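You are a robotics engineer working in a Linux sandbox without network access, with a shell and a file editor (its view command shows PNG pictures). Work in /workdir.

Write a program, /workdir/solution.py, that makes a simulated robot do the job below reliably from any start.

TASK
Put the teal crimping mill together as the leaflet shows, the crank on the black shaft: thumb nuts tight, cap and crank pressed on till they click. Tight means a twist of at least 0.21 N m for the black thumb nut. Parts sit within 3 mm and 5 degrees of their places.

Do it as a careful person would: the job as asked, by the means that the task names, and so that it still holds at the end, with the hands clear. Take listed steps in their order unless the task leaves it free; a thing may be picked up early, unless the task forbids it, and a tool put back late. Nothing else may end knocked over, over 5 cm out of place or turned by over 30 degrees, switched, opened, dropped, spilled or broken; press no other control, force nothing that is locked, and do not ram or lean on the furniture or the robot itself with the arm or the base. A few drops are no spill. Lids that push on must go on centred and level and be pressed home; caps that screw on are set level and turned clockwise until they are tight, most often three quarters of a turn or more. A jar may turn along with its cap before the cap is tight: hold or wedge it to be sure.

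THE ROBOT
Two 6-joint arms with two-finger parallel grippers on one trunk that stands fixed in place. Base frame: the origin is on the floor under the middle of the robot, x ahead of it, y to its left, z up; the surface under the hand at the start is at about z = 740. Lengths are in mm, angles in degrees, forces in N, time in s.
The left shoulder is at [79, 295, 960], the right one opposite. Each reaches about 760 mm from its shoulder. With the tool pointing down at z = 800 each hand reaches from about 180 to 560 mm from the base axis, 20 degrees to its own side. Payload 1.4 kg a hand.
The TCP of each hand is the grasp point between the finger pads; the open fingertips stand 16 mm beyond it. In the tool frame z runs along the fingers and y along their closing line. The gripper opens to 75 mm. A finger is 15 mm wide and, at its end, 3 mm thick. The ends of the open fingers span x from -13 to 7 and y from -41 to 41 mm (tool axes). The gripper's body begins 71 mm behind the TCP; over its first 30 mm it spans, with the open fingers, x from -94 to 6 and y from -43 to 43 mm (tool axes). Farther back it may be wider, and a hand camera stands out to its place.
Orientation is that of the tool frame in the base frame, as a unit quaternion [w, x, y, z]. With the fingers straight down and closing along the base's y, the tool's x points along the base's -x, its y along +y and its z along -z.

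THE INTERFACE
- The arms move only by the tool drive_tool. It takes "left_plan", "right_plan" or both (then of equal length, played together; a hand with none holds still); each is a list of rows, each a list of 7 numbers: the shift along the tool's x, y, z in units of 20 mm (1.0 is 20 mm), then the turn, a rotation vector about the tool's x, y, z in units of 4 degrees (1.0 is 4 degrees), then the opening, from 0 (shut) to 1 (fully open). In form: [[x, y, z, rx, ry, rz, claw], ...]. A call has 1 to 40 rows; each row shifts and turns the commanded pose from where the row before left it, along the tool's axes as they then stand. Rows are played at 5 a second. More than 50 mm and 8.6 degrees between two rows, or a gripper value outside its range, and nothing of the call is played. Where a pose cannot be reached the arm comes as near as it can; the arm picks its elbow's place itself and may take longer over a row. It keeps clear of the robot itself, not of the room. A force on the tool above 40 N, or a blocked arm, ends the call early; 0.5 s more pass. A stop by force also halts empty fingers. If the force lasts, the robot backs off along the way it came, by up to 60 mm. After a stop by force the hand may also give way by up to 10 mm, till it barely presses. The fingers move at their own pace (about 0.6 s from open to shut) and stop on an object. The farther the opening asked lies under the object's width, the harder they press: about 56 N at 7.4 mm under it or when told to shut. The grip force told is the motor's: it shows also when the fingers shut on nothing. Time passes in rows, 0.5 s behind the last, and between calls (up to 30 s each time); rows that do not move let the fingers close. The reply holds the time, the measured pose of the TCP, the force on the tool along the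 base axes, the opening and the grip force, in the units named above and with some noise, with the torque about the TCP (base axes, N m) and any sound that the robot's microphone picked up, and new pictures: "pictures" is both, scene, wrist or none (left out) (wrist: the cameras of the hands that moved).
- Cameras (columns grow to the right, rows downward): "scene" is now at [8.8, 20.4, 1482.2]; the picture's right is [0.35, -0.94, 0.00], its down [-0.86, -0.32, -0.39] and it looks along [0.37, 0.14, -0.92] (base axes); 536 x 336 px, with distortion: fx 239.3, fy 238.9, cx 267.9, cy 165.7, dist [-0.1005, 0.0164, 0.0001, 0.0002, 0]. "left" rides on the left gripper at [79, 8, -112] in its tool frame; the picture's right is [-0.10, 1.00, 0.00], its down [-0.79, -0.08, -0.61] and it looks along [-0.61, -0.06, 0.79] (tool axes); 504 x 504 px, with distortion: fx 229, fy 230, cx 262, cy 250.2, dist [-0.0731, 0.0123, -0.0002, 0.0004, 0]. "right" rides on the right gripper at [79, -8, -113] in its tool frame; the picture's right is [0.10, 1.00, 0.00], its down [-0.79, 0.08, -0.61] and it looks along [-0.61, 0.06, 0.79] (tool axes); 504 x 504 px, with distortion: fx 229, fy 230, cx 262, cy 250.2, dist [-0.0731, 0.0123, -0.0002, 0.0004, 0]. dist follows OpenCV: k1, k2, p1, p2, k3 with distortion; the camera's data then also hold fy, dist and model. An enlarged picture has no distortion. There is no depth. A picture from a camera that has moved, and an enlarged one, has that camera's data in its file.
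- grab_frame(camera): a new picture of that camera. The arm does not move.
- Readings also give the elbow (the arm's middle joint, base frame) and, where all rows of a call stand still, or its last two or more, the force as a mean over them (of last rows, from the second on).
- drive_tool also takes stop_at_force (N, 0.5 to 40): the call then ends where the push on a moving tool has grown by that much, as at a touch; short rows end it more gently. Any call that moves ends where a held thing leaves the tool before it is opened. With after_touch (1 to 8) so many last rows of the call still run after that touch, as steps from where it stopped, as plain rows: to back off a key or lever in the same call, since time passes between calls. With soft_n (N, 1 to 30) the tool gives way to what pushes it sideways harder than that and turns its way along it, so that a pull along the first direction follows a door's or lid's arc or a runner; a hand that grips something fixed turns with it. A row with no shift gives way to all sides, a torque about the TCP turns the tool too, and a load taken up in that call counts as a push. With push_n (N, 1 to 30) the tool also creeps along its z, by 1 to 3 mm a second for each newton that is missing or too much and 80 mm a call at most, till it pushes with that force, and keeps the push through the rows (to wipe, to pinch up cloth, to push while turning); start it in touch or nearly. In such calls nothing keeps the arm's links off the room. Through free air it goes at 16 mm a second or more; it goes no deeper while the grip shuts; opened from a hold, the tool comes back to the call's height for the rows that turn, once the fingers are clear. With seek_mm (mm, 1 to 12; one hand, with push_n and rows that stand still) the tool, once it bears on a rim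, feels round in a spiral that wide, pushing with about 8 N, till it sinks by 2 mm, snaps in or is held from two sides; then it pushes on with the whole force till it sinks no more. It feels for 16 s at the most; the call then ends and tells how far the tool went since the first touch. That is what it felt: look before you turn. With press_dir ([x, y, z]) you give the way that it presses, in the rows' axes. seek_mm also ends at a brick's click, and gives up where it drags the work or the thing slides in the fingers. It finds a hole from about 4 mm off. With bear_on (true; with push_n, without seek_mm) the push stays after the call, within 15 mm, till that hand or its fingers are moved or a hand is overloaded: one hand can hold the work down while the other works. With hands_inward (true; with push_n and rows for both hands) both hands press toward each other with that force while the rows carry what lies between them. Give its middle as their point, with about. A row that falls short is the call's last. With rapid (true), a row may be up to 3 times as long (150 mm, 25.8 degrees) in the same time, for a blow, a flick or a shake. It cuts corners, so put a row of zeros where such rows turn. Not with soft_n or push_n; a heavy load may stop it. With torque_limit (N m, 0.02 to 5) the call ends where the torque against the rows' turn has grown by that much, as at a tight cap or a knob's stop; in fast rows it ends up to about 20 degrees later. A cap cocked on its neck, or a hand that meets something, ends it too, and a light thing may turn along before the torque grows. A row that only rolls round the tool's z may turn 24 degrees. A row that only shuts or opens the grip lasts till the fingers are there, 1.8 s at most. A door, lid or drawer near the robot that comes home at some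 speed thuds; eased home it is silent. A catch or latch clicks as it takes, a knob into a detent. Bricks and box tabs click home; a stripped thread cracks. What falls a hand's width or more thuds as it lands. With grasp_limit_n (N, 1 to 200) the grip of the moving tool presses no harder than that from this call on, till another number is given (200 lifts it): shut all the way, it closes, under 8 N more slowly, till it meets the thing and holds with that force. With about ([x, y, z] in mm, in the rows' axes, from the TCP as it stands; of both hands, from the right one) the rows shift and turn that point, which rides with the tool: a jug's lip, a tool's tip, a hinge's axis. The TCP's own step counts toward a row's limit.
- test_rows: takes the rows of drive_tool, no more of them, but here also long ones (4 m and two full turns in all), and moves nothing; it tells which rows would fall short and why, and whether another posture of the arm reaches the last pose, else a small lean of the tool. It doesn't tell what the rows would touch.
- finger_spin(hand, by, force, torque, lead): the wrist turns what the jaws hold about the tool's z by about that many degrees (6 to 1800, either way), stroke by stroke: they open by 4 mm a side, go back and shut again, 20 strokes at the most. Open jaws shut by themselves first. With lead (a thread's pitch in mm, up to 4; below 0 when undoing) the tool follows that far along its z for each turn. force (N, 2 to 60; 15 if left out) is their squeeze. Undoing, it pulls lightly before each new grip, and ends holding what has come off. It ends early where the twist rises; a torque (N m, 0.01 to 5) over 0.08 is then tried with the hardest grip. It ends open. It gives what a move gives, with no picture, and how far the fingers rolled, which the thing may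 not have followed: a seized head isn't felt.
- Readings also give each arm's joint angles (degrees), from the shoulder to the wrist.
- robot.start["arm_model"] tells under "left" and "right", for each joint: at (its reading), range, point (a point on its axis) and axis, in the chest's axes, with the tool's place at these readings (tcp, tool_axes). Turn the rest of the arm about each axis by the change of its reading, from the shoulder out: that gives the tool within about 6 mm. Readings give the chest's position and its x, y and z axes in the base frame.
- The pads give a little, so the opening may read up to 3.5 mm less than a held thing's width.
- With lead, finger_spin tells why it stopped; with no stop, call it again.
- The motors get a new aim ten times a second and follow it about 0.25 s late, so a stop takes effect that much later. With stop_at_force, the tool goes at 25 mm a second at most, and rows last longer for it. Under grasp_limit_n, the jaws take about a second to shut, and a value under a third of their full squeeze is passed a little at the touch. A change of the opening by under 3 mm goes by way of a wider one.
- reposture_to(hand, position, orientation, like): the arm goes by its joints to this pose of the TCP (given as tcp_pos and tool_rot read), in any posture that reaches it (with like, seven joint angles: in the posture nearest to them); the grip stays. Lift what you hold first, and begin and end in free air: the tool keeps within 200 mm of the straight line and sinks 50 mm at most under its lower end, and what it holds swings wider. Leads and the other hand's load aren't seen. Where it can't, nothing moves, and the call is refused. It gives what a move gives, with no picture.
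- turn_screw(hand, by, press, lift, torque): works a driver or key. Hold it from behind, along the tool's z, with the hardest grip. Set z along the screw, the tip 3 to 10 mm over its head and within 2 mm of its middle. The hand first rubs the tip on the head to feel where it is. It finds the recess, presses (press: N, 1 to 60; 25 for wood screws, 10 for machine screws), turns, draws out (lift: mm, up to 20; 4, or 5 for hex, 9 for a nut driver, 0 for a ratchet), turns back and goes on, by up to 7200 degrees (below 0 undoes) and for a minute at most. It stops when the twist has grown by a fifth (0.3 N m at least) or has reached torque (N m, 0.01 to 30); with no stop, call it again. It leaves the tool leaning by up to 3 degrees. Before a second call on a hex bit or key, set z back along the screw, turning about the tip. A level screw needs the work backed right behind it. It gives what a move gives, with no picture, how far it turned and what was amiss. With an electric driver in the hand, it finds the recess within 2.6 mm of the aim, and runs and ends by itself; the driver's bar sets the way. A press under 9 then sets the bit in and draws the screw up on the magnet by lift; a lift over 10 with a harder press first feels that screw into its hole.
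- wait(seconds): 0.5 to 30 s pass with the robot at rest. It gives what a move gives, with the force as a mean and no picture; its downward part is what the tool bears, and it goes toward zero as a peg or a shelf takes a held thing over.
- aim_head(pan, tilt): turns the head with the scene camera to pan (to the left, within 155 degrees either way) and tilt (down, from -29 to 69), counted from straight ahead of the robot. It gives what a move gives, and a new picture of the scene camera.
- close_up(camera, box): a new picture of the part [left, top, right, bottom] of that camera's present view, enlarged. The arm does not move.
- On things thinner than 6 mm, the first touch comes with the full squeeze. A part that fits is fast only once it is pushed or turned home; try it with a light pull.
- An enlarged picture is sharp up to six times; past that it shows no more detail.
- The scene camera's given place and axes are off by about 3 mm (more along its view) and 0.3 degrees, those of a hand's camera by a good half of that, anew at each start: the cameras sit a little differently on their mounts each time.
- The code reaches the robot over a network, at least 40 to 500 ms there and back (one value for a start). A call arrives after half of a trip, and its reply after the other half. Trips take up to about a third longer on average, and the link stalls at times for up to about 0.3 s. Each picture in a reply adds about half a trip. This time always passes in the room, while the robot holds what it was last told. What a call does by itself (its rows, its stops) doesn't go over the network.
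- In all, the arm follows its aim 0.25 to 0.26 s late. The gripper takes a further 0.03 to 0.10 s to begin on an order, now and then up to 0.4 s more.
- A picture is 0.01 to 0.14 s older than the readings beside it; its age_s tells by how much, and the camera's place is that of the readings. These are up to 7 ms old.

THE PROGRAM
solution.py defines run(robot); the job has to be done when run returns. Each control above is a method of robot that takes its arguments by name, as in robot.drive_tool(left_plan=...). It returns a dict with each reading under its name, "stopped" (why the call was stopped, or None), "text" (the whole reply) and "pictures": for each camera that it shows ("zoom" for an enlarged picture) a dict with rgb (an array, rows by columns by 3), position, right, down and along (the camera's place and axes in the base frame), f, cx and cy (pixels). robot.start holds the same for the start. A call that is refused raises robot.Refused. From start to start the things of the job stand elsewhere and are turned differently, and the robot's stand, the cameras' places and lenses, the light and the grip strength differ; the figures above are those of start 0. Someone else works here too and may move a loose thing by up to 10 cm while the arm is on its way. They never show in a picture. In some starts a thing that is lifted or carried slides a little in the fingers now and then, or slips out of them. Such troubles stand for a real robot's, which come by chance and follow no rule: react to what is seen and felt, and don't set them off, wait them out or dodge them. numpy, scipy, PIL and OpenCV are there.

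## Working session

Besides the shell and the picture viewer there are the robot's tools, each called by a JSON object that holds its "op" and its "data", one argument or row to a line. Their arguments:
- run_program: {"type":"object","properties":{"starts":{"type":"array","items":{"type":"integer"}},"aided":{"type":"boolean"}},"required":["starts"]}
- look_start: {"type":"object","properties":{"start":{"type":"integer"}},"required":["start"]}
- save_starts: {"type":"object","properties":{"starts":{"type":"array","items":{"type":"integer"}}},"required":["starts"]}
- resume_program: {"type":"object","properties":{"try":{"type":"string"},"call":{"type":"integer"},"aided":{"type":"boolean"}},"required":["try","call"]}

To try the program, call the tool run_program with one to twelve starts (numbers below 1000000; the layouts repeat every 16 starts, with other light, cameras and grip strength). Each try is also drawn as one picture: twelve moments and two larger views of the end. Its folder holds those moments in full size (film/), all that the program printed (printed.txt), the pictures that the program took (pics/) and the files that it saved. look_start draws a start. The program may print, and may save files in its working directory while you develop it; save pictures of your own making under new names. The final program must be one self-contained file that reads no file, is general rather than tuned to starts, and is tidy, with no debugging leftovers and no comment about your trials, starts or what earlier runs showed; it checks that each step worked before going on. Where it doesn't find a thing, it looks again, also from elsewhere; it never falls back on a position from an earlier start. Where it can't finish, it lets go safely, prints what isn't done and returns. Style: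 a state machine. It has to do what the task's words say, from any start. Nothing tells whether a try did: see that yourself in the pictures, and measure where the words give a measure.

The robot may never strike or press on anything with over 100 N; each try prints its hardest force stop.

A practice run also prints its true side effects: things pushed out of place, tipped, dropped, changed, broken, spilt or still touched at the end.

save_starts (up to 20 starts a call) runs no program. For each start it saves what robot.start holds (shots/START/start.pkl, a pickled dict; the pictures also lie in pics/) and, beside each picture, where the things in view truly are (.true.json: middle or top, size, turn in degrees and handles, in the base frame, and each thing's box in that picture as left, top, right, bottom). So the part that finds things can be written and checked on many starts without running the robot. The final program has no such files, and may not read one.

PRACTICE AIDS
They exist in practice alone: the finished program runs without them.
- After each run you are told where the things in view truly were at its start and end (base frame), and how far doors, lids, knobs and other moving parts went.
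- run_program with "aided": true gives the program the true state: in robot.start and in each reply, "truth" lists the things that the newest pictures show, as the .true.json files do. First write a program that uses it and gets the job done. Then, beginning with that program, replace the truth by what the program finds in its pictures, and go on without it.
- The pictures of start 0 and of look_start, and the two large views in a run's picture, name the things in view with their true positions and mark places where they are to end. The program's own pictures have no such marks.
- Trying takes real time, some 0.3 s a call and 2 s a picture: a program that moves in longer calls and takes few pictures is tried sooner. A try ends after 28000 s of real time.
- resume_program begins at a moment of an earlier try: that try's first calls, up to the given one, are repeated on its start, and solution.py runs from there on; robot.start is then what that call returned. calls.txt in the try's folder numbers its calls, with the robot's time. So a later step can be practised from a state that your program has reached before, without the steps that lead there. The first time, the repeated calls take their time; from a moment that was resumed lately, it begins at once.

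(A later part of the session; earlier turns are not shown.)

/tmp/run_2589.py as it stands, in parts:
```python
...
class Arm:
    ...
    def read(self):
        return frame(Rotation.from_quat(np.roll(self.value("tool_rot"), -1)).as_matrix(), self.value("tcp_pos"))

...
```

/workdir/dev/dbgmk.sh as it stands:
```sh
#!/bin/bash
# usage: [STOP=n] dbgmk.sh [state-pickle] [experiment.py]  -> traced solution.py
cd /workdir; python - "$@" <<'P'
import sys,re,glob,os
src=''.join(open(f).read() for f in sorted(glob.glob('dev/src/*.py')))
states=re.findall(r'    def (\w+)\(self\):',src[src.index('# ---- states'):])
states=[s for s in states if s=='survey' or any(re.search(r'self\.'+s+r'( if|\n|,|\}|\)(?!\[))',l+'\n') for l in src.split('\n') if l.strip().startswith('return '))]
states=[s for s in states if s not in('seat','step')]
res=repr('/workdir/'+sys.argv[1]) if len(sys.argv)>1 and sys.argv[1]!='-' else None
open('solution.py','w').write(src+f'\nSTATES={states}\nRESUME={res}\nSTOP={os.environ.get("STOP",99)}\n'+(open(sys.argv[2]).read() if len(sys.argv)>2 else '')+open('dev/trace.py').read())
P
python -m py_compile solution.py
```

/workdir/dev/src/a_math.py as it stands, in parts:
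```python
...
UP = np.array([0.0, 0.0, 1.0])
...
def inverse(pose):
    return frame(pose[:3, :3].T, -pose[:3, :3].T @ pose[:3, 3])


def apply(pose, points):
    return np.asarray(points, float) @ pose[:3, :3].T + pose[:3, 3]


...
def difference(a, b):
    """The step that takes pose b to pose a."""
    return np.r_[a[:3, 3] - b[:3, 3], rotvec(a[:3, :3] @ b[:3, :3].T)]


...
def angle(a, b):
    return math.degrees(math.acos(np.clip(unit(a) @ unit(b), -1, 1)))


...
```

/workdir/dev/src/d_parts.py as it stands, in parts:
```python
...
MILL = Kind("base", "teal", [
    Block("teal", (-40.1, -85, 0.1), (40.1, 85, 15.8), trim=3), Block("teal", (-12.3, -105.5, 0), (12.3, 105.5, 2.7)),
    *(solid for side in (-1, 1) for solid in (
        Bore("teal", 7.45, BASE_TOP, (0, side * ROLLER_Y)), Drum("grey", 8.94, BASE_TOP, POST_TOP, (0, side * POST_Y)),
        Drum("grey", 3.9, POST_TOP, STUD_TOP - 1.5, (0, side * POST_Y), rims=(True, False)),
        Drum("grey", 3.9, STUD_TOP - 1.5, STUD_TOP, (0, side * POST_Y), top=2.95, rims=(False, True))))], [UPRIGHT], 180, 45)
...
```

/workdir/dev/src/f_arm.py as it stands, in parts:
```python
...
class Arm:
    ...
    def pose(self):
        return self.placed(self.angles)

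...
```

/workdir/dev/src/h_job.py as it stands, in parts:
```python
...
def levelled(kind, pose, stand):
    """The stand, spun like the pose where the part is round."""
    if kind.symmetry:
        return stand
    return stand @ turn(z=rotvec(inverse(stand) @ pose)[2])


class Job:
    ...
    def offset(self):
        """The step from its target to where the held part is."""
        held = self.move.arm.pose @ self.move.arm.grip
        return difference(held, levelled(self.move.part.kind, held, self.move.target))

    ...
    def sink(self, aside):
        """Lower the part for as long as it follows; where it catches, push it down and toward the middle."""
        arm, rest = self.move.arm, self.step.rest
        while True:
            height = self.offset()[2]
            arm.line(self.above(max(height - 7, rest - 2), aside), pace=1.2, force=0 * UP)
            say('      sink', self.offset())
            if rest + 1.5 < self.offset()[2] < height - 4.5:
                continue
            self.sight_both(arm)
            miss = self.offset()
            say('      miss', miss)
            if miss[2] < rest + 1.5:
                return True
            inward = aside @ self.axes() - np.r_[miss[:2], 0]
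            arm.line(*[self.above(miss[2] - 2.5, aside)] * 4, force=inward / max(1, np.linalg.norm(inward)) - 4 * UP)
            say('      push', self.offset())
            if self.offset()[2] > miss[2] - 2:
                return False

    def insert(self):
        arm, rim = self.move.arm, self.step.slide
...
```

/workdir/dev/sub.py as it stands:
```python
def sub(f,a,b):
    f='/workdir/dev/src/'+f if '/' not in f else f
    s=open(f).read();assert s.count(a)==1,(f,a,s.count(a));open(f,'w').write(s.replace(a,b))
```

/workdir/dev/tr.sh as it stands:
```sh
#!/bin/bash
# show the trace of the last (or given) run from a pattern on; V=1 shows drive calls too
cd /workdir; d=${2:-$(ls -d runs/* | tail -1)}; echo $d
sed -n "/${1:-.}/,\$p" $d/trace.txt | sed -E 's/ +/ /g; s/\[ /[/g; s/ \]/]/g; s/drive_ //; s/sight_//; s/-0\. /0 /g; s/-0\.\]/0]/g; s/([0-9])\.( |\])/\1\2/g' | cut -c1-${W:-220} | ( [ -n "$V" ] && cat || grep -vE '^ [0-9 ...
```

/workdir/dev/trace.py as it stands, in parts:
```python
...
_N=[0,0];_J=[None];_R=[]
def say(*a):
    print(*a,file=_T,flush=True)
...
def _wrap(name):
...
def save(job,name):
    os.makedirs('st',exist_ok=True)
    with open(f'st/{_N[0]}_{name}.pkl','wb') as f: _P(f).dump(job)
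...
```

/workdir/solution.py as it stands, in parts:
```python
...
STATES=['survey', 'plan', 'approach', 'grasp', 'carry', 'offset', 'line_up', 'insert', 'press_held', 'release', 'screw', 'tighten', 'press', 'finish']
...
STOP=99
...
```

```bash
cd /workdir; cat dev/trace.py dev/mock.py dev/dbg.py dev/sub.py dev/t_plan.py dev/t_survey.py; ls runs; ls runs/027_start1 runs/023_start1
```

```text
# ---- development tracing
import pickle,os,time,sys,traceback
np.set_printoptions(precision=1,suppress=True,linewidth=200)
_T=open('trace.txt','w') if os.getcwd()!='/workdir' else sys.stdout
_N=[0,0];_J=[None];_R=[]
def say(*a):
    print(*a,file=_T,flush=True)
def _overlay(view,solids,pose,others,name):
    im=np.clip(view.rgb[:,:,::-1],0,255).astype(np.uint8).copy()
    for u in Outline(view,solids,pose,list(others)).pixels: cv2.circle(im,tuple(np.int32(u*16)),14,(255,0,255),-1,cv2.LINE_AA,4)
    os.makedirs('ov',exist_ok=True);cv2.imwrite(f'ov/{name}.jpg',im)
_align=align
def align(views,solids,pose,prior,others=(),tries=1200):
    fit=_align(views,solids,pose,prior,others,tries)
    if views[0].size[0]<600:
        who=sys._getframe(1).f_code.co_name;who=sys._getframe(2).f_code.co_name if who[0]=='<' else who;_N[1]+=1
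        say(f'    {_N[0]:03d}_{_N[1]} {who} sup {fit.support:.2f} n{fit.count} d',difference(fit.pose,pose))
        _overlay(views[0],solids,fit.pose,others,f'{_N[0]:03d}_{_N[1]}_{who}')
        J=_J[0];m=J.move if J else None
        with open('fits.pkl','ab') as f: pickle.dump(dict(id=f'{_N[0]:03d}_{_N[1]}',who=who,kind=next((k.name for k in KINDS if k.solids is solids),'mill'),pose=pose,fit=fit.pose,prior=prior,support=fit.support,
            views=[dict(f=v.focal[0],c=v.centre+.5,pose=v.pose.copy(),tool=v.screens[0][1].copy() if v.screens else None,width=getattr(v,'width',None),read=getattr(v,'read',None)) for v in views],done=len(J.done) if J else 0,mill=J.room.mill.pose if J else None,truth=list(_R)),f)
    return fit
_attach=Arm.attach
def _tattach(self,view):
    view.width=self.width
    if not hasattr(view,'read'): view.read=view.pose.copy()
    return _attach(self,view)
Arm.attach=_tattach
_call=Link.call
def _tcall(self,control,**kw):
    J=_J[0];r=_call(self,control,**kw);_N[0]+=1;_N[1]=0
    if control not in('close_up','grab_frame'):
        t=[l for l in r['text'].split('\n') if l and not l.startswith(('left_','right_','chest','head','t:','pictures','truth')) and 'joints allow' not in l]
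        h='left' if 'left_plan' in kw or kw.get('hand')=='left' else 'right'
        o={k:(np.round(v,2).tolist() if k!='hand' else v) for k,v in kw.items() if not k.endswith('_plan')}
        if h+'_width' in r: say(f'  {_N[0]:03d} {control[:6]} {h[0]} n{len(kw.get(h+"_plan",[]))}',o or '','F',np.array(r[h+'_wrist_force']),'w',r[h+'_width'],*t)
    if 'truth' in r and r['truth']: _R[:]=r['truth']['things'] if isinstance(r['truth'],dict) else r['truth']
    return r
Link.call=_tcall
def _wrap(name):
    f=getattr(Job,name)
    def g(self):
        _J[0]=self;m=self.move
        save(self,name);say(f'{name} [{_N[0]}] t={self.link.reading["t"]:.0f}',self.todo[0].name if self.todo else '')
        if name=='plan' and len(self.done)>=STOP: return None
        r=f(self);m=self.move
        if name=='plan' and m: say('   ',m.arm.name,'final' if m.final else 'stage','lean',round(angle(m.way.pose[:3,2],-UP)),'w',m.way.width,'from',m.part.pose[:3,3],'to',m.target[:3,3],'err',m.arm.error,'mount',m.arm.mount)
        elif m and m.part.pose is not None and self.todo:
            p=m.arm.pose@m.arm.grip if m.arm.part else m.part.pose
            say('    = off target',difference(p,levelled(m.part.kind,p,m.target)),*(('grip',difference(m.arm.grip,levelled(m.part.kind,m.arm.grip,inverse(m.way.pose)))) if m.arm.part else ()))
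            near=[t for t in _R if m.part.kind.name in t['name']]
            if near and name!='carry':
                t=min(near,key=lambda t:np.linalg.norm(t['centre']-apply(p,m.part.kind.middle)));say('    truth',t['centre'],'tilt',t['tilt'],'yaw',t['yaw'],'z',t['foot_top_z'],'believed',apply(p,m.part.kind.middle))
        return r
    g.__name__=name;setattr(Job,name,g)
KINDS=[MILL,*SEARCH_ORDER]
class _P(pickle.Pickler):
    def persistent_id(s,o):
        if isinstance(o,Link): return ('link',0)
        if isinstance(o,Kind): return ('kind',KINDS.index(o))
        if isinstance(o,Step): return ('step',STEPS.index(o))
        if isinstance(o,(Job,Arm,Room,Part,Move,Grasp)): return None
sys.modules.setdefault('dbgmod',type(sys)('dbgmod'))
for _c in list(globals().values()):
    if isinstance(_c,type) and _c.__module__==__name__: _c.__module__='dbgmod';setattr(sys.modules['dbgmod'],_c.__name__,_c)
def save(job,name):
    os.makedirs('st',exist_ok=True)
    with open(f'st/{_N[0]}_{name}.pkl','wb') as f: _P(f).dump(job)
def load(robot,path):
    link=Link(robot)
    class U(pickle.Unpickler):
        def persistent_load(s,i): return link if i[0]=='link' else KINDS[i[1]] if i[0]=='kind' else STEPS[i[1]]
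    _N[0]=int(os.path.basename(path).split('_')[0]);job=U(open(path,'rb')).load();job.ways={k:grasps(k) for k in SEARCH_ORDER};[a.take_reading() for a in job.arms if 'left_tcp_pos' in robot.start];return job
for _n in STATES: _wrap(_n)
def run(robot):
    try:
        if RESUME:
            job=load(robot,RESUME);name=os.path.basename(RESUME)[:-4].split('_',1)[1]
            if 'experiment' in globals(): experiment(job)
            else: job.run(getattr(job,name))
        else: Job(robot).run()
    except Exception: say(traceback.format_exc()[-900:]);print('crashed')
# blind kinematic mock: catches plain coding errors (alignments are faked as perfect)
import sys,pickle,os,runpy,numpy as np
os.makedirs('/tmp/mock',exist_ok=True);os.chdir('/tmp/mock')
G=runpy.run_path('/workdir/solution.py');G=G['run'].__globals__;globals().update({k:v for k,v in G.items() if not k.startswith('__')})
n=int(sys.argv[1]);D=pickle.load(open(f'/workdir/runs/009_start{n}/survey.pkl','rb'))
class R:
    class Refused(Exception): pass
    def __init__(s):
        s.start=pickle.load(open(f'/workdir/shots/{n}/start.pkl','rb'));s.r=dict(s.start);s.k=0
        s.K={h:Kinematics(s.start['arm_model'][h],shift(0,0,960)) for h in('left','right')}
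        s.T={h:frame(Rotation.from_quat(np.roll(s.r[h+'_tool_rot'],-1)).as_matrix(),s.r[h+'_tcp_pos']) for h in s.K};s.T0=dict(s.T)
    def rep(s,**p): s.r={**s.r,'t':s.r['t']+1,'stopped':None,'text':'','pictures':p};return s.r
    def drive_tool(s,**kw):
        for h in s.K:
            for row in kw.get(h+'_plan',[]):
                assert np.linalg.norm(row[:3])<=2.5 and (np.linalg.norm(row[3:6])<=2.15 or np.linalg.norm(row[3:5])<.01 and abs(row[5])<=6),row
                s.T[h]=s.T[h]@frame(rotation(np.array(row[3:6])*4),np.array(row[:3])*20);w=row[6]*75
                if w==0: w=G['_J'][0].move.way.width-1
                q=s.K[h].solve(s.T[h])[0];assert s.K[h].margin(q)>-1,q
                s.r={**s.r,h+'_tcp_pos':s.T[h][:3,3],h+'_tool_rot':np.roll(Rotation.from_matrix(s.T[h][:3,:3]).as_quat(),1),h+'_width':w,h+'_joint angles':np.insert(q,2,0)}
        return s.rep()
    def aim_head(s,**k): s.k=0;return s.rep(scene=D['scene'])
    def pic(s,h):
        p=dict(s.start['pictures'][h]);M=s.T[h]@inverse(s.T0[h]);p['position']=apply(M,p['position'])
        for k in('right','down','along'): p[k]=M[:3,:3]@p[k]
        return p
    def close_up(s,camera,box):
        if camera=='scene': s.k+=1;return s.rep(zoom=D['tiles'][(s.k-1)%6])
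        return s.rep(zoom=s.pic(camera))
    def grab_frame(s,camera): return s.rep(**{camera:s.pic(camera)})
    def test_rows(s,**k): return dict(text='every row is in reach',stopped=None)
    def __getattr__(s,k): return lambda **kw:s.rep()
al=G['align'];lk=G['likeness']
G['align']=lambda views,solids,pose,prior,others=(),tries=0: al(views,solids,pose,prior,others,tries) if views[0].size[0]>600 else Fit(pose,np.eye(6)*10,.9,100)
G['likeness']=lambda view,kind,fit,others: lk(view,kind,fit,others) if view.size[0]>600 else .8
G['run'](R())
import sys,pickle,json,glob,time
sys.path.insert(0,'/workdir/dev')
from mont import montage
np.set_printoptions(precision=2,suppress=True,linewidth=170)
def overlay(view,bodies,others=(),sc=1,crop=None):
    im=cv2.resize(np.clip(view.rgb[:,:,::-1],0,255).astype(np.uint8),None,fx=sc,fy=sc,interpolation=cv2.INTER_CUBIC);U=[]
    for i,(s,p) in enumerate(bodies):
        o=Outline(view,s,p,list(others))
        for u in o.pixels: cv2.circle(im,tuple(np.int32(((u+.5)*sc-.5)*16)),20,[(255,0,255),(0,255,0),(255,255,0)][i%3],-1,cv2.LINE_AA,4);U.append((u+.5)*sc)
    if crop and U:
        U=np.array(U);c=(U.min(0)+U.max(0))/2;w=max(40,(U.max(0)-U.min(0)).max()/2*1.25)
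        im=cv2.warpAffine(im,np.array([[crop/2/w,0,crop/2-c[0]*crop/2/w],[0,crop/2/w,crop/2-c[1]*crop/2/w]]),(crop,crop),flags=cv2.INTER_CUBIC)
    return im
def rpose(r,h):
    q=r[h+'_tool_rot'];return frame(Rotation.from_quat([*q[1:],q[0]]).as_matrix(),r[h+'_tcp_pos'])
def loadpic(path):
    import cam;return cam.load(path)
def loadfits(run):
    out=[]
    with open(run+'/fits.pkl','rb') as f:
        while True:
            try: out.append(pickle.load(f))
            except EOFError: break
    metas=[(p,json.load(open(p))) for p in sorted(glob.glob(run+'/pics/*.json')) if 'true' not in p]
    for e in out:
        for v in e['views']:
            v['path']=min(metas,key=lambda m:abs(m[1]['f']-v['f'])+abs(m[1]['cx']-v['c'][0])+np.abs(m[1]['position']-v['read'][:3,3]).sum())[0]
    return out
def fitviews(e):
    vs=[]
    for v in e['views']:
        w=View(loadpic(v['path']));w.pose=v['pose'].copy();w.screens=[(hand_screens(v['width']),v['tool'])] if v['tool'] is not None else [];vs.append(w)
    return vs
exec(open('/workdir/dev/shapefit2.py').read())
def rawview(t,tool=None,width=55):
    rgb,focal,centre,dist,pose=t
    v=View(dict(rgb=rgb,f=focal[0],fy=focal[1],cx=centre[0]+.5,cy=centre[1]+.5,dist=dist,right=pose[:3,0],down=pose[:3,1],along=pose[:3,2],position=pose[:3,3]))
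    if tool is not None: v.screens=[(hand_screens(width),tool)]
    return v
def sub(f,a,b):
    f='/workdir/dev/src/'+f if '/' not in f else f
    s=open(f).read();assert s.count(a)==1,(f,a,s.count(a));open(f,'w').write(s.replace(a,b))
class FakeRobot:
    def __init__(s,n): s.start=pickle.load(open(f'shots/{n}/start.pkl','rb'))
import os
def world(s):
    f=f'/tmp/world{s}.pkl'
    d=pickle.load(open(f'runs/009_start{s}/survey.pkl','rb'));S=Survey(stitch(d['tiles']))
    order=((MILL,1),(BRIDGE,1),(NUT,2),(BLACK,1),(CRANK,1),(BUSH,2),(CAP,1),(SILVER,1),(GEAR,2))
    if not os.path.exists(f):
        others=[]
        for kind,n in order:
            got=[]
            for sc,p in S.find(kind,others,kind.rests if kind is CRANK else kind.rests[:1]):
                if all(np.linalg.norm(p[:3,3]-q[:3,3])>15 for q in got): got.append(p)
            others+=[(kind.solids,p) for p in got[:n]]
        pickle.dump([p for _,p in others],open(f,'wb'))
    P=[Part(k,p) for k,p in zip([k for k,n in order for _ in range(n)],pickle.load(open(f,'rb')))]
    room=Room(P[1:]);m=P[0].pose;room.mill.pose=shift(*m[:2,3],740)@turn(z=(heading(m[:2,0])+90)%180-90);room.chart(S);return room
if __name__=='__main__' and len(sys.argv)>1:
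  for s in map(int,sys.argv[1:]):
    room=world(s);link=Link(FakeRobot(s));arms=[Arm(link,h) for h in('left','right')];M=room.mill.pose
    line=f'{s} mill{M[:2,3].round()}';t0=time.time()
    for kind,at,rise in ((BUSH,(0,15,8.3),18),(BUSH,(0,-15,8.3),18),(SILVER,(0,15,8.3),28),(BLACK,(0,-15,8.3),28),(BRIDGE,(0,0,88),50),(NUT,(0,64,96),20),(NUT,(0,-64,96),20),(GEAR,(0,15,96),32),(GEAR,(0,-15,96),41),(CAP,(0,15,112),16),(CRANK,(0,-15,112),25)):
        ways=grasps(kind);T=M@shift(*at);extra=None
        goals=[T]
        if kind is BRIDGE: goals=[T,T@turn(z=180)]
        if kind is CRANK: goals=[T@turn(z=-90+a) for a in range(0,360,15)];extra=[0]+[3]*23
        best=None
        for part in [p for p in room.parts if p.kind is kind and not p.fitted]:
            a=Reach(room,arms,part,[part.pose],ways,30,False);b=Reach(room,arms,part,goals,ways,rise,True,extra)
            c=a.cost+b.cost+[w.cost for w in ways];i,j=np.unravel_index(c.argmin(),c.shape)
            if best is None or c[i,j]<best[0]: best=(c[i,j],part,i,j,b,a)
        c,part,i,j,b,a=best;lean=angle(ways[j].pose[:3,2],-UP)
        line+=f' {kind.name[:4]}:'+(f'{"LR"[i]}{lean:.0f}/{c:.1f}' if np.isfinite(c) else f'X{np.isfinite(a.cost).sum(1)}{np.isfinite(b.cost).sum(1)}')
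        if kind is CRANK and np.isfinite(c): line+=f' w{ways[j].width} yaw{heading(b.stand[i,j][:2,0]):.0f}'
        part.pose=T;part.fitted=True
    print(line,f'{time.time()-t0:.0f}s')
    im=np.dstack([room.low<0,room.tall<0,room.open>40]).astype(np.uint8)[::-1,::-1]*255;cv2.imwrite(f'/tmp/ch{s}.png',im)
names={'brass bush':BUSH,'silver shafted roller':SILVER,'nylon gear':GEAR,'black shafted roller':BLACK,'bridge bar':BRIDGE,'black thumb nut':NUT,'red shaft cap':CAP,'red crank':CRANK}
ims=[]
for s in map(int,sys.argv[1:]):
    d=pickle.load(open(f'runs/009_start{s}/survey.pkl','rb'));t0=time.time()
    S=Survey(stitch(d['tiles']));others=[];line=f'{s}:'
    for kind,n in ((MILL,1),(BRIDGE,1),(NUT,2),(BLACK,1),(CRANK,1),(BUSH,2),(CAP,1),(SILVER,1),(GEAR,2)):
        F=S.find(kind,others,kind.rests if kind is CRANK else kind.rests[:1]);got=[]
        for sc,p in F:
            if all(np.linalg.norm(p[:3,3]-q[:3,3])>15 for _,q in got): got.append((sc,p))
        T=[np.array(t['centre']) for t in d['truth'] if names.get(t['name']) is kind]
        line+=f' {kind.name[:4]}'
        for sc,p in got[:n]:
            others.append((kind.solids,p));c=apply(p,kind.middle)
            e=min(np.linalg.norm(c-t) for t in T) if T else 0
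            line+=f' {sc:.2f}'+(f'!{e:.0f}' if e>13 else '')
        line+=f'({got[n][0]:.2f}'+(f'@{got[n][1][0,3]:.0f},{got[n][1][1,3]:.0f})' if got[n][0]>.6*got[n-1][0] else ')') if len(got)>n else '(-)'
    print(line,f'{time.time()-t0:.0f}s')
    im=overlay(S.view,others);im[S.bare>0]//=2
    cv2.imwrite(f'/tmp/sv{s}.png',im)
002_start1
003_start0
004_start0
005_start0
006_start1
006_start13
006_start2
006_start3
007_start0
008_start0
009_start0
009_start1
009_start10
009_start11
009_start2
009_start3
009_start4
009_start5
009_start6
009_start7
009_start8
009_start9
010_start0
011_start1
012_start1
013_start1
014_start1
015_start1
016_start1
017_start1
018_start1
019_start1
020_start1
021_start1
022_start1
023_start1
024_start1
025_start1
026_start1
027_start1
runs/023_start1:
calls.txt
film.png
fits.pkl
ov
printed.txt
solution.py
st
trace.txt

runs/027_start1:
calls.txt
film.png
fits.pkl
ov
printed.txt
solution.py
trace.txt
```

```bash
cd /workdir; python - <<'P'
import re
s=open('dev/dbgmk.sh').read()
a=s.index("states=re.findall");b=s.index("res=repr")
s=s[:a]+"assert src.count('state = state()')==1\nsrc=src.replace('state = state()','state = _traced(self, state)')\n"+s[b:]
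s=s.replace("\\nSTATES={states}","")
open('dev/dbgmk.sh','w').write(s)
t=open('dev/trace.py').read()
a=t.index("def _wrap(name):");b=t.index("KINDS=[MILL")
new='''def _traced(self,state):
    name=state.__name__;_J[0]=self;m=self.move
    save(self,name);say(f'{name} [{_N[0]}] t={self.link.reading["t"]:.0f}',self.todo[0].name if self.todo else '')
    if name=='plan' and len(self.done)>=STOP: return None
    try: r=state()
    except Trouble as e: say('  !!',e);raise
    m=self.move
    if name=='plan' and m: say('   ',m.arm.name,'final' if m.final else 'stage','lean',round(angle(m.way.pose[:3,2],-UP)),'w',m.way.width,'from',m.part.pose[:3,3],'to',m.target[:3,3],'err',m.arm.error,'mount',m.arm.mount)
    elif m and m.part.pose is not None and self.todo:
        p=m.arm.pose@m.arm.grip if m.arm.part else m.part.pose
        say('    = off target',difference(p,levelled(m.part.kind,p,m.target)),*(('grip',difference(m.arm.grip,levelled(m.part.kind,m.arm.grip,inverse(m.way.pose)))) if m.arm.part else ()))
        near=[t for t in _R if m.part.kind.name in t['name']]
        if near and name!='carry':
            t=min(near,key=lambda t:np.linalg.norm(t['centre']-apply(p,m.part.kind.middle)));say('    truth',t['centre'],'tilt',t['tilt'],'yaw',t['yaw'],'z',t['foot_top_z'],'believed',apply(p,m.part.kind.middle))
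    return r
'''
t=t[:a]+new+t[b:]
t=t.replace("for _n in STATES: _wrap(_n)\n","")
open('dev/trace.py','w').write(t)
P
dev/dbgmk.sh; ls shots/0 shots/0/pics start0/pics; ls pics | head; (time timeout 200 python dev/mock.py 1) 2>&1 | tail -30
```

```text
shots/0:
pics
start.pkl

shots/0/pics:
000_left.json
000_left.png
000_left.true.json
000_right.json
000_right.png
000_right.true.json
000_scene.json
000_scene.png
000_scene.true.json

start0/pics:
000_left.json
000_left.png
000_right.json
000_right.png
000_scene.json
000_scene.png

real	3m20.013s
user	3m27.238s
sys	0m0.632s
```

View /workdir/start0/pics/000_scene.png

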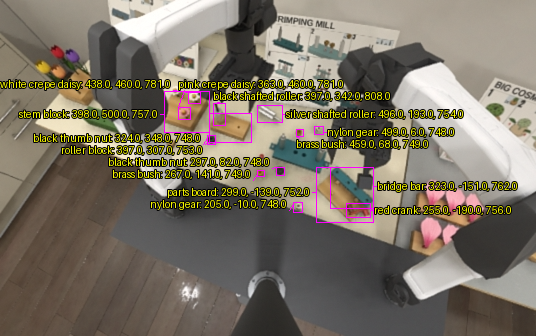

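```bash
cd /workdir; wc /tmp/mock/trace.txt; grep -v '^  [0-9]' /tmp/mock/trace.txt | grep -v 'sup 0.90' | cut -c1-150 | head -30; tail -5 /tmp/mock/trace.txt | cut -c1-200
```

```text
 19793 190077 889388 /tmp/mock/trace.txt
survey [0] t=0 brass bush (left)
plan [8] t=8 brass bush (left)
    left final lean 0 w 22 from [373.  351.2 740. ] to [475.8  57.1 748. ] err [ 0.  0.  0.  0.  0.  0.  0.  0.  0. -0. -0.  0. -0.  0.  0.] mount [ 0
approach [13] t=13 brass bush (left)
    = off target [-102.8  294.    -8.     0.     0.     0. ]
grasp [19] t=19 brass bush (left)
    = off target [-99.7 294.5  27.4   0.1  -0.6   0. ] grip [-0.3  0.  -0.3 -0.  -0.1  0. ]
carry [22] t=22 brass bush (left)
    = off target [ 0.2  0.  18.6  0.1  0.1 -0. ] grip [-0.3  0.  -0.3 -0.  -0.1  0. ]
line_up [25] t=25 brass bush (left)
    = off target [-1.5  0.9 17.4  0.1  0.1 -0. ] grip [-0.3  0.  -0.3 -0.  -0.1  0. ]
insert [28] t=28 brass bush (left)
      sink [ 0.8 -2.1  3.2 -0.3 -0.5 -0. ]
      miss [ 0.8 -2.1  3.2 -0.3 -0.5 -0. ]
      push [-18.7  13.8 -15.1   2.2   4.3  -0. ]
      sink [ 3.2 -3.9  5.3 -0.6 -0.9 -0. ]
      miss [ 3.2 -3.9  5.3 -0.6 -0.9 -0. ]
      push [-20.9  12.8 -13.4   2.    4.7  -0. ]
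      sink [ 3.2 -3.9  5.3 -0.6 -0.9 -0. ]
      miss [ 3.2 -3.9  5.3 -0.6 -0.9 -0. ]
      push [-20.8  12.8 -13.4   2.    4.7   0. ]
      sink [ 3.2 -3.9  5.3 -0.6 -0.9  0. ]
      miss [ 3.2 -3.9  5.3 -0.6 -0.9  0. ]
      push [-20.7  12.7 -13.4   2.    4.7   0. ]
      sink [ 3.2 -3.9  5.3 -0.6 -0.9  0. ]
      miss [ 3.2 -3.9  5.3 -0.6 -0.9  0. ]
      push [-20.7  12.6 -13.3   2.    4.7   0. ]
      sink [ 3.2 -3.9  5.3 -0.6 -0.9  0. ]
      miss [ 3.2 -3.9  5.3 -0.6 -0.9  0. ]
      push [-20.6  12.6 -13.3   2.    4.7   0. ]
  15841 drive_ l n14  F [ 0.1  0.4 -0.9] w 21
      sink [ 2.9 -3.9  5.1 -0.7 -0.9  0. ]
      miss [ 2.9 -3.9  5.1 -0.7 -0.9  0. ]
  15844 drive_ l n4  F [ 0.1  0.4 -0.9] w 21
      push [-10.   10.2 -11.2   2.    2.5   0. ]
```

```bash
cd /workdir; python - <<'P'
import sys; sys.path.insert(0,'dev')
from sub import sub
sub('h_job.py',"""        while True:
            height = self.offset()[2]""","""        for _ in range(14):
            height = self.offset()[2]""")
sub('h_job.py',"""            if self.offset()[2] > miss[2] - 2:
                return False
""","""            if self.offset()[2] > miss[2] - 2:
                break
        return False
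""")
P
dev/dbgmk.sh
```

```text
(no output)
```

{"op": "run_program", "data": {
  "starts": [1,0],
  "aided": true
}}

```text
start 1: the program ran to its end; ended at 306 s after 209 calls; force stops 0; side effects: rib bush1 is still touched; picture: runs/028_start1/film.png
truly, at the start (base frame, mm): brass bush middle [375.0, 348.0, 749.0], turned 104.0 degrees; silver shafted roller middle [279.0, 211.0, 754.0], turned 151.0 degrees; nylon gear middle [312.0, -57.0, 748.0], turned 68.0 degrees; brass bush middle [593.0, 41.0, 749.0], turned 128.0 degrees; black shafted roller middle [523.0, 290.0, 808.0], turned -64.0 degrees; nylon gear middle [421.0, -97.0, 748.0], turned -76.0 degrees; bridge bar middle [546.0, -179.0, 762.0], turned -97.0 degrees; black thumb nut middle [309.0, 82.0, 748.0], turned 67.0 degrees; black thumb nut middle [388.0, 51.0, 748.0], turned 175.0 degrees; red shaft cap middle [401.0, 125.0, 746.0], turned 85.0 degrees; red crank middle [302.0, -197.0, 749.0], turned -1.0 degrees; roller block middle [538.0, 258.0, 753.0], turned -64.0 degrees; parts board middle [520.0, -175.0, 752.0], turned -97.0 degrees; pink crepe daisy middle [463.0, 460.0, 781.0], turned -90.0 degrees; large petal middle [354.0, -410.0, 767.0], turned 0.0 degrees; name plate middle [348.0, 515.0, 769.0], turned -90.0 degrees
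truly, at the end (base frame, mm): brass bush middle [478.0, 55.0, 757.0], turned -37.0 degrees; silver shafted roller middle [279.0, 211.0, 754.0], turned 151.0 degrees; nylon gear middle [312.0, -57.0, 748.0], turned 68.0 degrees; brass bush middle [478.0, 25.0, 761.0], turned 24.0 degrees; black shafted roller middle [523.0, 290.0, 808.0], turned -64.0 degrees; nylon gear middle [421.0, -97.0, 748.0], turned -76.0 degrees; bridge bar middle [546.0, -179.0, 762.0], turned -97.0 degrees; black thumb nut middle [309.0, 82.0, 748.0], turned 67.0 degrees; black thumb nut middle [388.0, 51.0, 748.0], turned 175.0 degrees; red shaft cap middle [401.0, 125.0, 746.0], turned 85.0 degrees; red crank middle [302.0, -197.0, 749.0], turned -1.0 degrees; parts board middle [520.0, -175.0, 752.0], turned -97.0 degrees; roller block middle [538.0, 258.0, 753.0], turned -64.0 degrees; large petal middle [354.0, -480.0, 767.0], turned 0.0 degrees; large petal middle [354.0, -550.0, 767.0], turned 0.0 degrees; leaflet middle [764.0, 65.0, 873.0], turned -97.0 degrees
crashed

start 0: the program ran to its end; ended at 936 s after 450 calls; force stops 0; side effects: none; picture: runs/028_start0/film.png
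truly, at the start (base frame, mm): brass bush middle [267.0, 141.0, 749.0], turned -162.0 degrees; silver shafted roller middle [496.0, 193.0, 754.0], turned -16.0 degrees; nylon gear middle [205.0, -10.0, 748.0], turned -87.0 degrees; brass bush middle [459.0, 68.0, 749.0], turned -110.0 degrees; black shafted roller middle [397.0, 342.0, 808.0], turned -91.0 degrees; nylon gear middle [499.0, 6.0, 748.0], turned -119.0 degrees; bridge bar middle [323.0, -151.0, 762.0], turned -118.0 degrees; black thumb nut middle [324.0, 348.0, 748.0], turned -80.0 degrees; black thumb nut middle [297.0, 82.0, 748.0], turned -90.0 degrees; red shaft cap middle [326.0, 158.0, 746.0], turned -87.0 degrees; red crank middle [255.0, -190.0, 756.0], turned 128.0 degrees; parts board middle [299.0, -139.0, 752.0], turned -118.0 degrees; roller block middle [397.0, 307.0, 753.0], turned -91.0 degrees; pink crepe daisy middle [363.0, 460.0, 781.0], turned -90.0 degrees; white crepe daisy middle [438.0, 460.0, 781.0], turned -90.0 degrees; stem block middle [398.0, 500.0, 757.0], turned -90.0 degrees
truly, at the end (base frame, mm): brass bush middle [378.0, 25.0, 757.0], turned -111.0 degrees; silver shafted roller middle [378.0, 55.0, 804.0], turned 88.0 degrees; nylon gear middle [205.0, -10.0, 748.0], turned -87.0 degrees; brass bush middle [378.0, 55.0, 757.0], turned -143.0 degrees; black shafted roller middle [378.0, 25.0, 808.0], turned -99.0 degrees; nylon gear middle [378.0, 55.0, 843.0], turned -2.0 degrees; bridge bar middle [378.0, 40.0, 831.0], turned -90.0 degrees; black thumb nut middle [378.0, -24.0, 843.0], turned 76.0 degrees; black thumb nut middle [378.0, 104.0, 843.0], turned -79.0 degrees; red shaft cap middle [326.0, 158.0, 746.0], turned -87.0 degrees; red crank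 middle [255.0, -191.0, 756.0], turned 125.0 degrees; parts board middle [299.0, -139.0, 752.0], turned -118.0 degrees; name plate middle [248.0, 515.0, 769.0], turned -90.0 degrees; slotted block middle [248.0, 515.0, 749.0], turned -90.0 degrees; pink crepe daisy middle [363.0, 460.0, 781.0], turned -90.0 degrees; white crepe daisy middle [438.0, 540.0, 781.0], turned -90.0 degrees
crashed
```

```bash
cd /workdir; W=170 dev/tr.sh . runs/028_start1 | grep -v sight_ | tail -75
```

```text
 121_3 grip sup 0.78 n158 d [-0.1 -0.1 -0.1 0.1 0.1 0]
 sink [-1.2 -2.2 2.1 -0.5 0.4 0]
 129_1 mill sup 0.80 n392 d [-0.4 -0.6 -0.2 0 0 -0.1]
 129_2 grip sup 0.80 n120 d [0.1 0.1 0.1 0 0 0]
 129_3 grip sup 0.79 n122 d [0.1 0.1 0.1 -0.1 -0.1 0]
 miss [-0.3 -1.8 2.1 -0.5 0.3 0]
 push [0.1 1.4 1.2 0.1 0.3 0]
 134_1 mill sup 0.87 n377 d [-0.3 -0.5 0.3 -0.2 0.1 0]
 134_2 grip sup 0.82 n158 d [0 0 0 0 0 0]
 134_3 grip sup 0.82 n158 d [-0.1 0 0 0.1 0.1 0.1]
 sink [-1.6 -2 2 -0.9 0.6 0]
 142_1 mill sup 0.79 n362 d [-0.4 -0.6 0 0.1 0 0]
 142_2 grip sup 0.80 n122 d [0 0.1 0 0 0 0]
 142_3 grip sup 0.76 n120 d [0 -0.3 -0.1 -0.2 -0.2 0]
 miss [-0.2 -1.7 2.2 -1 0.4 0]
 push [0.5 1.5 1.1 -0.2 0.5 0]
 147_1 mill sup 0.85 n378 d [-0.4 -0.6 0.4 0 0 0]
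 147_2 grip sup 0.80 n158 d [0 -0.2 -0.1 0 0 0]
 147_3 grip sup 0.80 n158 d [-0.1 -0.1 -0.1 0.1 0 0]
 sink [-2.1 -2.5 2.1 -0.1 0.1 0]
 155_1 mill sup 0.79 n385 d [-0.7 -1 -0.5 -0.1 0.1 0]
 155_2 grip sup 0.75 n124 d [0 -0.1 0 0 0 0]
 155_3 grip sup 0.73 n124 d [0 -0.3 -0.1 -0.1 -0.1 0]
 miss [-0.6 -1.7 2.1 -0.1 -0.3 0]
 push [-0.7 2.1 0.8 0.3 0.1 0]
 160_1 mill sup 0.85 n372 d [-0.2 -0.2 0.6 -0.1 0 0]
 160_2 grip sup 0.83 n158 d [0.1 0.2 0.2 0 0 0]
 160_3 grip sup 0.83 n158 d [0 0.2 0.2 0 0.1 0.1]
 sink [-1.3 -2.9 1.9 -0.2 0.4 0]
 168_1 mill sup 0.79 n389 d [-0.6 -1.1 -0.3 0 0 -0.1]
 168_2 grip sup 0.77 n124 d [-0.1 -0.3 -0.2 0 0 0]
 168_3 grip sup 0.78 n122 d [-0.1 -0.6 -0.3 -0.2 0 0]
 miss [-0.1 -2.1 2.1 -0.3 0.1 0]
 push [-1.3 -1.4 1.2 0.1 0.2 0]
 173_1 mill sup 0.76 n394 d [1 0.7 0.7 -0.3 0 0.1]
 173_2 grip sup 0.81 n158 d [0 0.1 0.1 0 0 0]
 173_3 grip sup 0.79 n156 d [0 -0.1 0 -0.1 0.1 0]
 sink [-1.7 -2.2 2 -1 0.5 0]
 181_1 mill sup 0.78 n367 d [-0.3 -0.2 -0.2 0.1 0 0]
 181_2 grip sup 0.77 n122 d [0 0 0 0 0 0]
 181_3 grip sup 0.77 n122 d [0 0 0 0 -0.1 0]
 miss [-0.2 -1.9 2.1 -1 0.3 0]
 push [-0.3 1.2 1 -0.2 0.3 0]
 186_1 mill sup 0.85 n385 d [-0.7 -0.8 0.3 -0.1 0.1 -0.1]
 186_2 grip sup 0.84 n156 d [0 0.1 0.2 0 0 0]
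 186_3 grip sup 0.83 n158 d [0 0.2 0.2 0.1 0.1 0.1]
 sink [-1.5 -2.2 2.3 -0.3 0.4 0]
 194_1 mill sup 0.71 n388 d [0 0.1 -0.6 0.2 -0.1 0.3]
 194_2 grip sup 0.77 n120 d [0 -0.2 -0.1 0 0 0]
 194_3 grip sup 0.76 n118 d [0 -0.3 -0.2 -0.2 -0.1 0]
 miss [0.1 -1.6 2.1 -0.5 0.2 0]
 push [-0.5 1.2 1.3 0 0.5 0]
 199_1 mill sup 0.86 n388 d [-0.3 -0.5 0.5 -0.1 0.1 -0.2]
 199_2 grip sup 0.80 n158 d [0 0 0 0 0 0]
 199_3 grip sup 0.80 n158 d [-0.1 0.1 0 0.1 0.1 0.1]
 sink [-1.7 -1.8 1.9 -1 0.6 0]
 207_1 mill sup 0.81 n366 d [-0.1 -0.3 -0.3 0 0 0]
 207_2 grip sup 0.80 n122 d [0.1 0.1 0.1 0 0 0]
 207_3 grip sup 0.78 n120 d [0 -0.2 0 -0.1 -0.1 0]
 miss [-0.5 -1.8 2.1 -1.1 0.3 0]
 push [-0.5 1.7 1 -0.4 0.5 0]
 !! the brass bush does not go into its place
Traceback (most recent call last):
 File "solution.py", line 1749, in run
 else: Job(robot).run()
 ~~~~~~~~~~~~~~^^
 File "solution.py", line 1662, in run
 state = _traced(self, state)
 File "solution.py", line 1714, in _traced
 try: r=state()
 ~~~~~^^
 File "solution.py", line 1560, in insert
 raise Trouble(f"the {arm.part.kind.name} does not go into its place")
dbgmod.Trouble: the brass bush does not go into its place
```

```bash
cd /workdir; W=170 dev/tr.sh . runs/028_start0 | grep -v ' sup ' | grep -vE '^ [0-9]+ [lr] n' | cut -c1-150 | awk '/^plan/||/sink|miss|push|twist|!!|final|truth|Error|line [0-9]/' | tail -120
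```

```text
 truth [494.0, 194.0, 780.0] tilt 90 yaw -16.0 z [765.0, 795.0] believed [497.5 199 780.9]
 truth [378.0, 56.0, 832.0] tilt 0 yaw 88.0 z [776.0, 888.0] believed [382.5 57.9 832.1]
 sink [-0.4 0 14.5 0 0.1 0]
 sink [-0.7 0.8 7.2 0.4 0.1 0]
 sink [-0.5 1 0.4 0.4 0 0]
 miss [-0.3 0.6 0 0.5 -0.1 0]
 truth [378.0, 55.0, 804.0] tilt 1 yaw 89.0 z [748.0, 860.0] believed [381.9 57.4 803.9]
 truth [378.0, 55.0, 804.0] tilt 0 yaw 89.0 z [748.0, 860.0] believed [382.3 57.3 803.9]
 truth [378.0, 55.0, 804.0] tilt 0 yaw 89.0 z [748.0, 860.0] believed [382.3 57.3 803.9]
plan [131] t=220 black shafted roller (right)
 left final lean 12 w 7.8 from [402.8 343.7 748] to [382.2 27.3 748] err [0 0.2 0.1 3.1 0.7 -2.9 16.7 -0.7 -1.8 0 0 -0.7 0.1 0 -0.5] mount [0.9 0.5 -0
 truth [397.0, 342.0, 808.0] tilt 0 yaw -91.0 z [748.0, 869.0] believed [402.7 346.4 808.4]
 truth [394.0, 341.0, 834.0] tilt 1 yaw -91.0 z [774.0, 895.0] believed [400.1 345.9 833.6]
 truth [378.0, 26.0, 838.0] tilt 0 yaw -99.0 z [778.0, 898.0] believed [383.2 27.5 836.6]
 sink [0.6 -0.7 14.8 -0.4 -0.1 0]
 sink [0.1 -0.7 9 -0.3 -0.3 0]
 sink [0.1 -0.8 3.2 -0.3 -0.3 0]
 sink [0.7 -0.1 -0.8 -0.3 -0.3 0]
 miss [1.3 0.1 -1.2 -0.3 -0.1 0]
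 truth [378.0, 26.0, 809.0] tilt 0 yaw -99.0 z [749.0, 870.0] believed [383.4 27.7 807.3]
 truth [378.0, 26.0, 808.0] tilt 0 yaw -99.0 z [748.0, 869.0] believed [382.2 27.3 808.5]
 truth [378.0, 26.0, 808.0] tilt 0 yaw -99.0 z [748.0, 869.0] believed [382.2 27.3 808.5]
plan [160] t=262 bridge bar
 right final lean 32 w 32 from [326.5 -148.5 758] to [382.2 42.3 827] err [0 0.3 0.1 1.8 2.8 -2.3 8.7 8.2 0.5 0 0 0 0 0 0] mount [-2.9 0.8 0.8]
 truth [323.0, -151.0, 762.0] tilt 0 yaw -118.0 z [758.0, 766.0] believed [325.7 -149.3 762]
 truth [319.0, -152.0, 789.0] tilt 1 yaw -117.0 z [785.0, 794.0] believed [322.4 -150.7 789.7]
 truth [378.0, 39.0, 883.0] tilt 0 yaw -90.0 z [879.0, 888.0] believed [382.7 42.4 883.9]
 sink [0.6 0.4 39.4 0.2 -0.2 -0.1]
 sink [0.3 0.9 34.8 0.3 -0.2 0.1]
 sink [0.2 1 30.4 0.3 -0.2 0.1]
 miss [-1.3 0.5 30.5 0.4 -0.1 0]
 push [-0.4 -6.6 21.2 -1.7 0.2 -0.3]
 sink [0 1 15.9 -0.2 -0.1 0]
 sink [0.2 0.7 11.4 0 -0.3 -0.1]
 sink [1.1 -0.1 7.3 0.1 -0.3 -0.2]
 miss [-0.8 -0.4 6.9 0.5 -0.3 0.1]
 push [1.3 -0.8 -0.1 -0.3 -0.2 0.1]
 sink [0.5 1.5 0.9 0.1 -0.2 0.1]
 miss [-0.3 -0.3 0.3 0.2 0 0.1]
 truth [378.0, 40.0, 831.0] tilt 0 yaw -90.0 z [827.0, 835.0] believed [381.9 42 831.4]
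 truth [378.0, 40.0, 831.0] tilt 0 yaw -90.0 z [827.0, 835.0] believed [382.2 42.3 831]
 truth [378.0, 40.0, 831.0] tilt 0 yaw -90.0 z [827.0, 835.0] believed [382.2 42.3 831]
plan [196] t=318 thumb nut (left)
 left final lean 0 w 28 from [301.9 84.4 740] to [382.4 106.3 835] err [0 0.3 0.1 3 0.7 -2.9 16.6 -0.8 -0.9 0 0 0 0 0 0] mount [0.9 0.5 -0.9]
 truth [297.0, 82.0, 748.0] tilt 0 yaw -90.0 z [740.0, 756.0] believed [300.8 83.8 748.1]
 truth [296.0, 82.0, 777.0] tilt 0 yaw -91.0 z [769.0, 786.0] believed [299.9 83.6 778.6]
 truth [379.0, 103.0, 864.0] tilt 0 yaw -48.0 z [856.0, 872.0] believed [383 106.3 864.1]
 sink [0 0.1 7.2 0 -0.1 0]
 miss [0.2 0 7.3 -0.2 0.1 0]
 truth [378.0, 104.0, 850.0] tilt 0 yaw -49.0 z [842.0, 858.0] believed [382.6 106.4 850.3]
 truth [378.0, 104.0, 850.0] tilt 0 yaw -49.0 z [842.0, 858.0] believed [382.4 106.3 850.3]
 truth [378.0, 104.0, 843.0] tilt 0 yaw -53.0 z [835.0, 851.0] believed [382.4 106.3 850.3]
 twist 1 0.12 [0.1 -0.8 -3.3 0 0.5 1.4] 25.8 [-54.0]
 twist 2 0.18 [0.6 -0.1 -3.4 -0.1 0.4 1.4] 25.8 [-56.0]
 twist 3 0.14 [0.4 -0.3 -3.7 -0.1 0.4 1.5] 25.8 [-58.0]
 twist 4 0.14 [0.3 -0.4 -3.7 -0.1 0.5 1.7] 25.8 [-60.0]
 twist 5 0.2 [0.4 -0.2 -3.7 -0.3 0.4 1.8] 25.8 [-62.0]
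 twist 6 0.15 [0 -1 -3.4 -0.2 0.3 1.8] 25.8 [-63.0]
 twist 7 0.19 [0.2 -0.7 -3.4 -0.3 0.4 1.7] 25.8 [-65.0]
 twist 8 0.18 [0.2 -0.6 -3.4 -0.2 0.2 1.8] 25.8 [-67.0]
 twist 9 0.28 [0.2 -0.6 -3.6 -0.3 0.3 2.4] 25.8 [-69.0]
 twist 10 0.31 [0.1 -0.8 -3.5 -0.3 0.2 2.4] 25.8 [-71.0]
 twist 11 0.36 [0.1 -0.8 -3.6 -0.5 0.2 2.8] 25.8 [-72.0]
 twist 12 0.37 [0.1 -0.9 -3.5 -0.5 0.2 3] 25.8 [-74.0]
 twist 13 0.39 [-0.5 -1.4 -3.7 -0.4 0.2 3.1] 25.8 [-76.0]
 twist 14 0.4 [-0.2 -1 -3.7 -0.4 0.2 3.4] 25.8 [-78.0]
 twist 15 0.46 [-0.6 -1.4 -3.7 -0.4 0.2 3.5] 25.8 [-79.0]
 truth [378.0, 104.0, 843.0] tilt 0 yaw -79.0 z [835.0, 851.0] believed [382.4 106.3 850.3]
 truth [378.0, 104.0, 843.0] tilt 0 yaw -79.0 z [835.0, 851.0] believed [382.4 106.3 843]
plan [299] t=593 thumb nut (right)
 left final lean 0 w 28 from [329.5 350.6 740] to [382.1 -21.7 835] err [0 0.2 0.2 3 0.7 -2.9 16.7 -1.3 -1.2 0 0 0 0 0 0] mount [0.9 0.5 -0.9]
 truth [324.0, 348.0, 748.0] tilt 0 yaw -80.0 z [740.0, 756.0] believed [326.6 351.9 748]
 truth [322.0, 348.0, 778.0] tilt 0 yaw -81.0 z [770.0, 786.0] believed [325.3 351 777.3]
 truth [377.0, -24.0, 862.0] tilt 1 yaw 103.0 z [854.0, 870.0] believed [380.9 -21.3 863.1]
 sink [-0.7 0.3 7.4 -0.1 0.1 0]
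 miss [0.6 0.4 7.7 -0.2 0.1 0]
 truth [378.0, -24.0, 850.0] tilt 0 yaw 103.0 z [842.0, 858.0] believed [382.7 -21.3 850.7]
 truth [378.0, -24.0, 850.0] tilt 0 yaw 103.0 z [842.0, 858.0] believed [382.1 -21.7 850.3]
 truth [378.0, -24.0, 843.0] tilt 0 yaw 98.0 z [835.0, 851.0] believed [382.1 -21.7 850.3]
 twist 1 0.09 [0.5 -3.1 -1.9 -0.6 0 0.8] 25.7 [98.0, -79.0]
 twist 2 0.11 [0.5 -3 -1.9 -0.7 0.2 1.2] 25.7 [96.0, -79.0]
 twist 3 0.13 [0.6 -2.8 -2 -0.7 0.1 1] 25.7 [94.0, -79.0]
 twist 4 0.14 [0.3 -2.8 -2.2 -0.7 0.1 1.3] 25.7 [92.0, -79.0]
 twist 5 0.21 [0.1 -2.9 -2.3 -0.6 0.2 1.2] 25.7 [90.0, -79.0]
 twist 6 0.17 [-0.2 -3.3 -2.2 -0.7 0.1 1.7] 25.7 [89.0, -79.0]
 twist 7 0.16 [0 -2.9 -2.1 -0.6 0.2 1.7] 25.7 [87.0, -79.0]
 twist 8 0.28 [-0.2 -3 -2.1 -0.6 0.2 1.9] 25.7 [85.0, -79.0]
 twist 9 0.29 [-0.2 -2.9 -2.2 -0.6 0.3 1.9] 25.7 [83.0, -79.0]
 twist 10 0.3 [-0.4 -2.8 -2.2 -0.6 0.3 2.2] 25.7 [81.0, -79.0]
 twist 11 0.32 [-0.1 -2.3 -2.2 -0.6 0.5 2.3] 25.7 [79.0, -79.0]
 twist 12 0.35 [-0.6 -2.8 -2.2 -0.6 0.4 2.7] 25.7 [78.0, -79.0]
 twist 13 0.43 [-1.1 -2.7 -2.4 -0.4 0.5 2.6] 25.7 [76.0, -79.0]
 truth [378.0, -24.0, 843.0] tilt 0 yaw 76.0 z [835.0, 851.0] believed [382.1 -21.7 850.3]
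 truth [378.0, -24.0, 843.0] tilt 0 yaw 76.0 z [835.0, 851.0] believed [382.1 -21.7 843]
plan [400] t=864 gear (left)
 left final lean 12 w 18 from [503.3 8.7 740] to [382.3 57.3 835] err [0.1 0.4 0.1 3 0.6 -2.8 17 -0.5 -0.7 0 0 0 0 0 0] mount [0.9 0.5 -0.9]
 truth [499.0, 6.0, 748.0] tilt 0 yaw -119.0 z [740.0, 756.0] believed [504.1 8 748]
 truth [499.0, 9.0, 774.0] tilt 1 yaw -115.0 z [766.0, 783.0] believed [503.4 7 774.4]
 truth [376.0, 54.0, 878.0] tilt 0 yaw -2.0 z [870.0, 886.0] believed [381.1 57 878]
 sink [0.1 0.2 20.8 0.1 0 0]
 sink [0.5 0.2 14.4 0.2 0 0]
 sink [0.1 0.7 7.7 0.2 0 0]
 sink [0 0.1 1.4 0.1 0 0]
 miss [0.2 0.4 1.8 0.2 0.1 0]
 push [-1.2 0 -1 0.2 0.2 0]
 sink [1.5 0 0.2 0.1 -0.2 0]
 miss [0.7 0.1 0 0.7 -0.7 0]
 truth [378.0, 55.0, 843.0] tilt 0 yaw -2.0 z [835.0, 851.0] believed [382.9 57.3 843]
 truth [378.0, 55.0, 843.0] tilt 0 yaw -2.0 z [835.0, 851.0] believed [382.3 57.3 843]
 truth [378.0, 55.0, 843.0] tilt 0 yaw -2.0 z [835.0, 851.0] believed [382.3 57.3 843]
plan [429] t=906 gear (right)
 right final lean 0 w 18 from [209.5 -7.5 740] to [382.2 27.3 835] err [0.1 0.3 0 1.9 2.8 -2.2 9 7.5 0 0 0 0 0 0 0] mount [-2.9 0.8 0.8]
 truth [205.0, -10.0, 748.0] tilt 0 yaw -87.0 z [740.0, 756.0] believed [208.2 -6.3 748]
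 !! the fingers missed the gear
 File "solution.py", line 1749, in run
 File "solution.py", line 1662, in run
 File "solution.py", line 1714, in _traced
 File "solution.py", line 1460, in grasp
 raise Trouble(f"the fingers missed the {part.kind.name}")
dbgmod.Trouble: the fingers missed the gear
```

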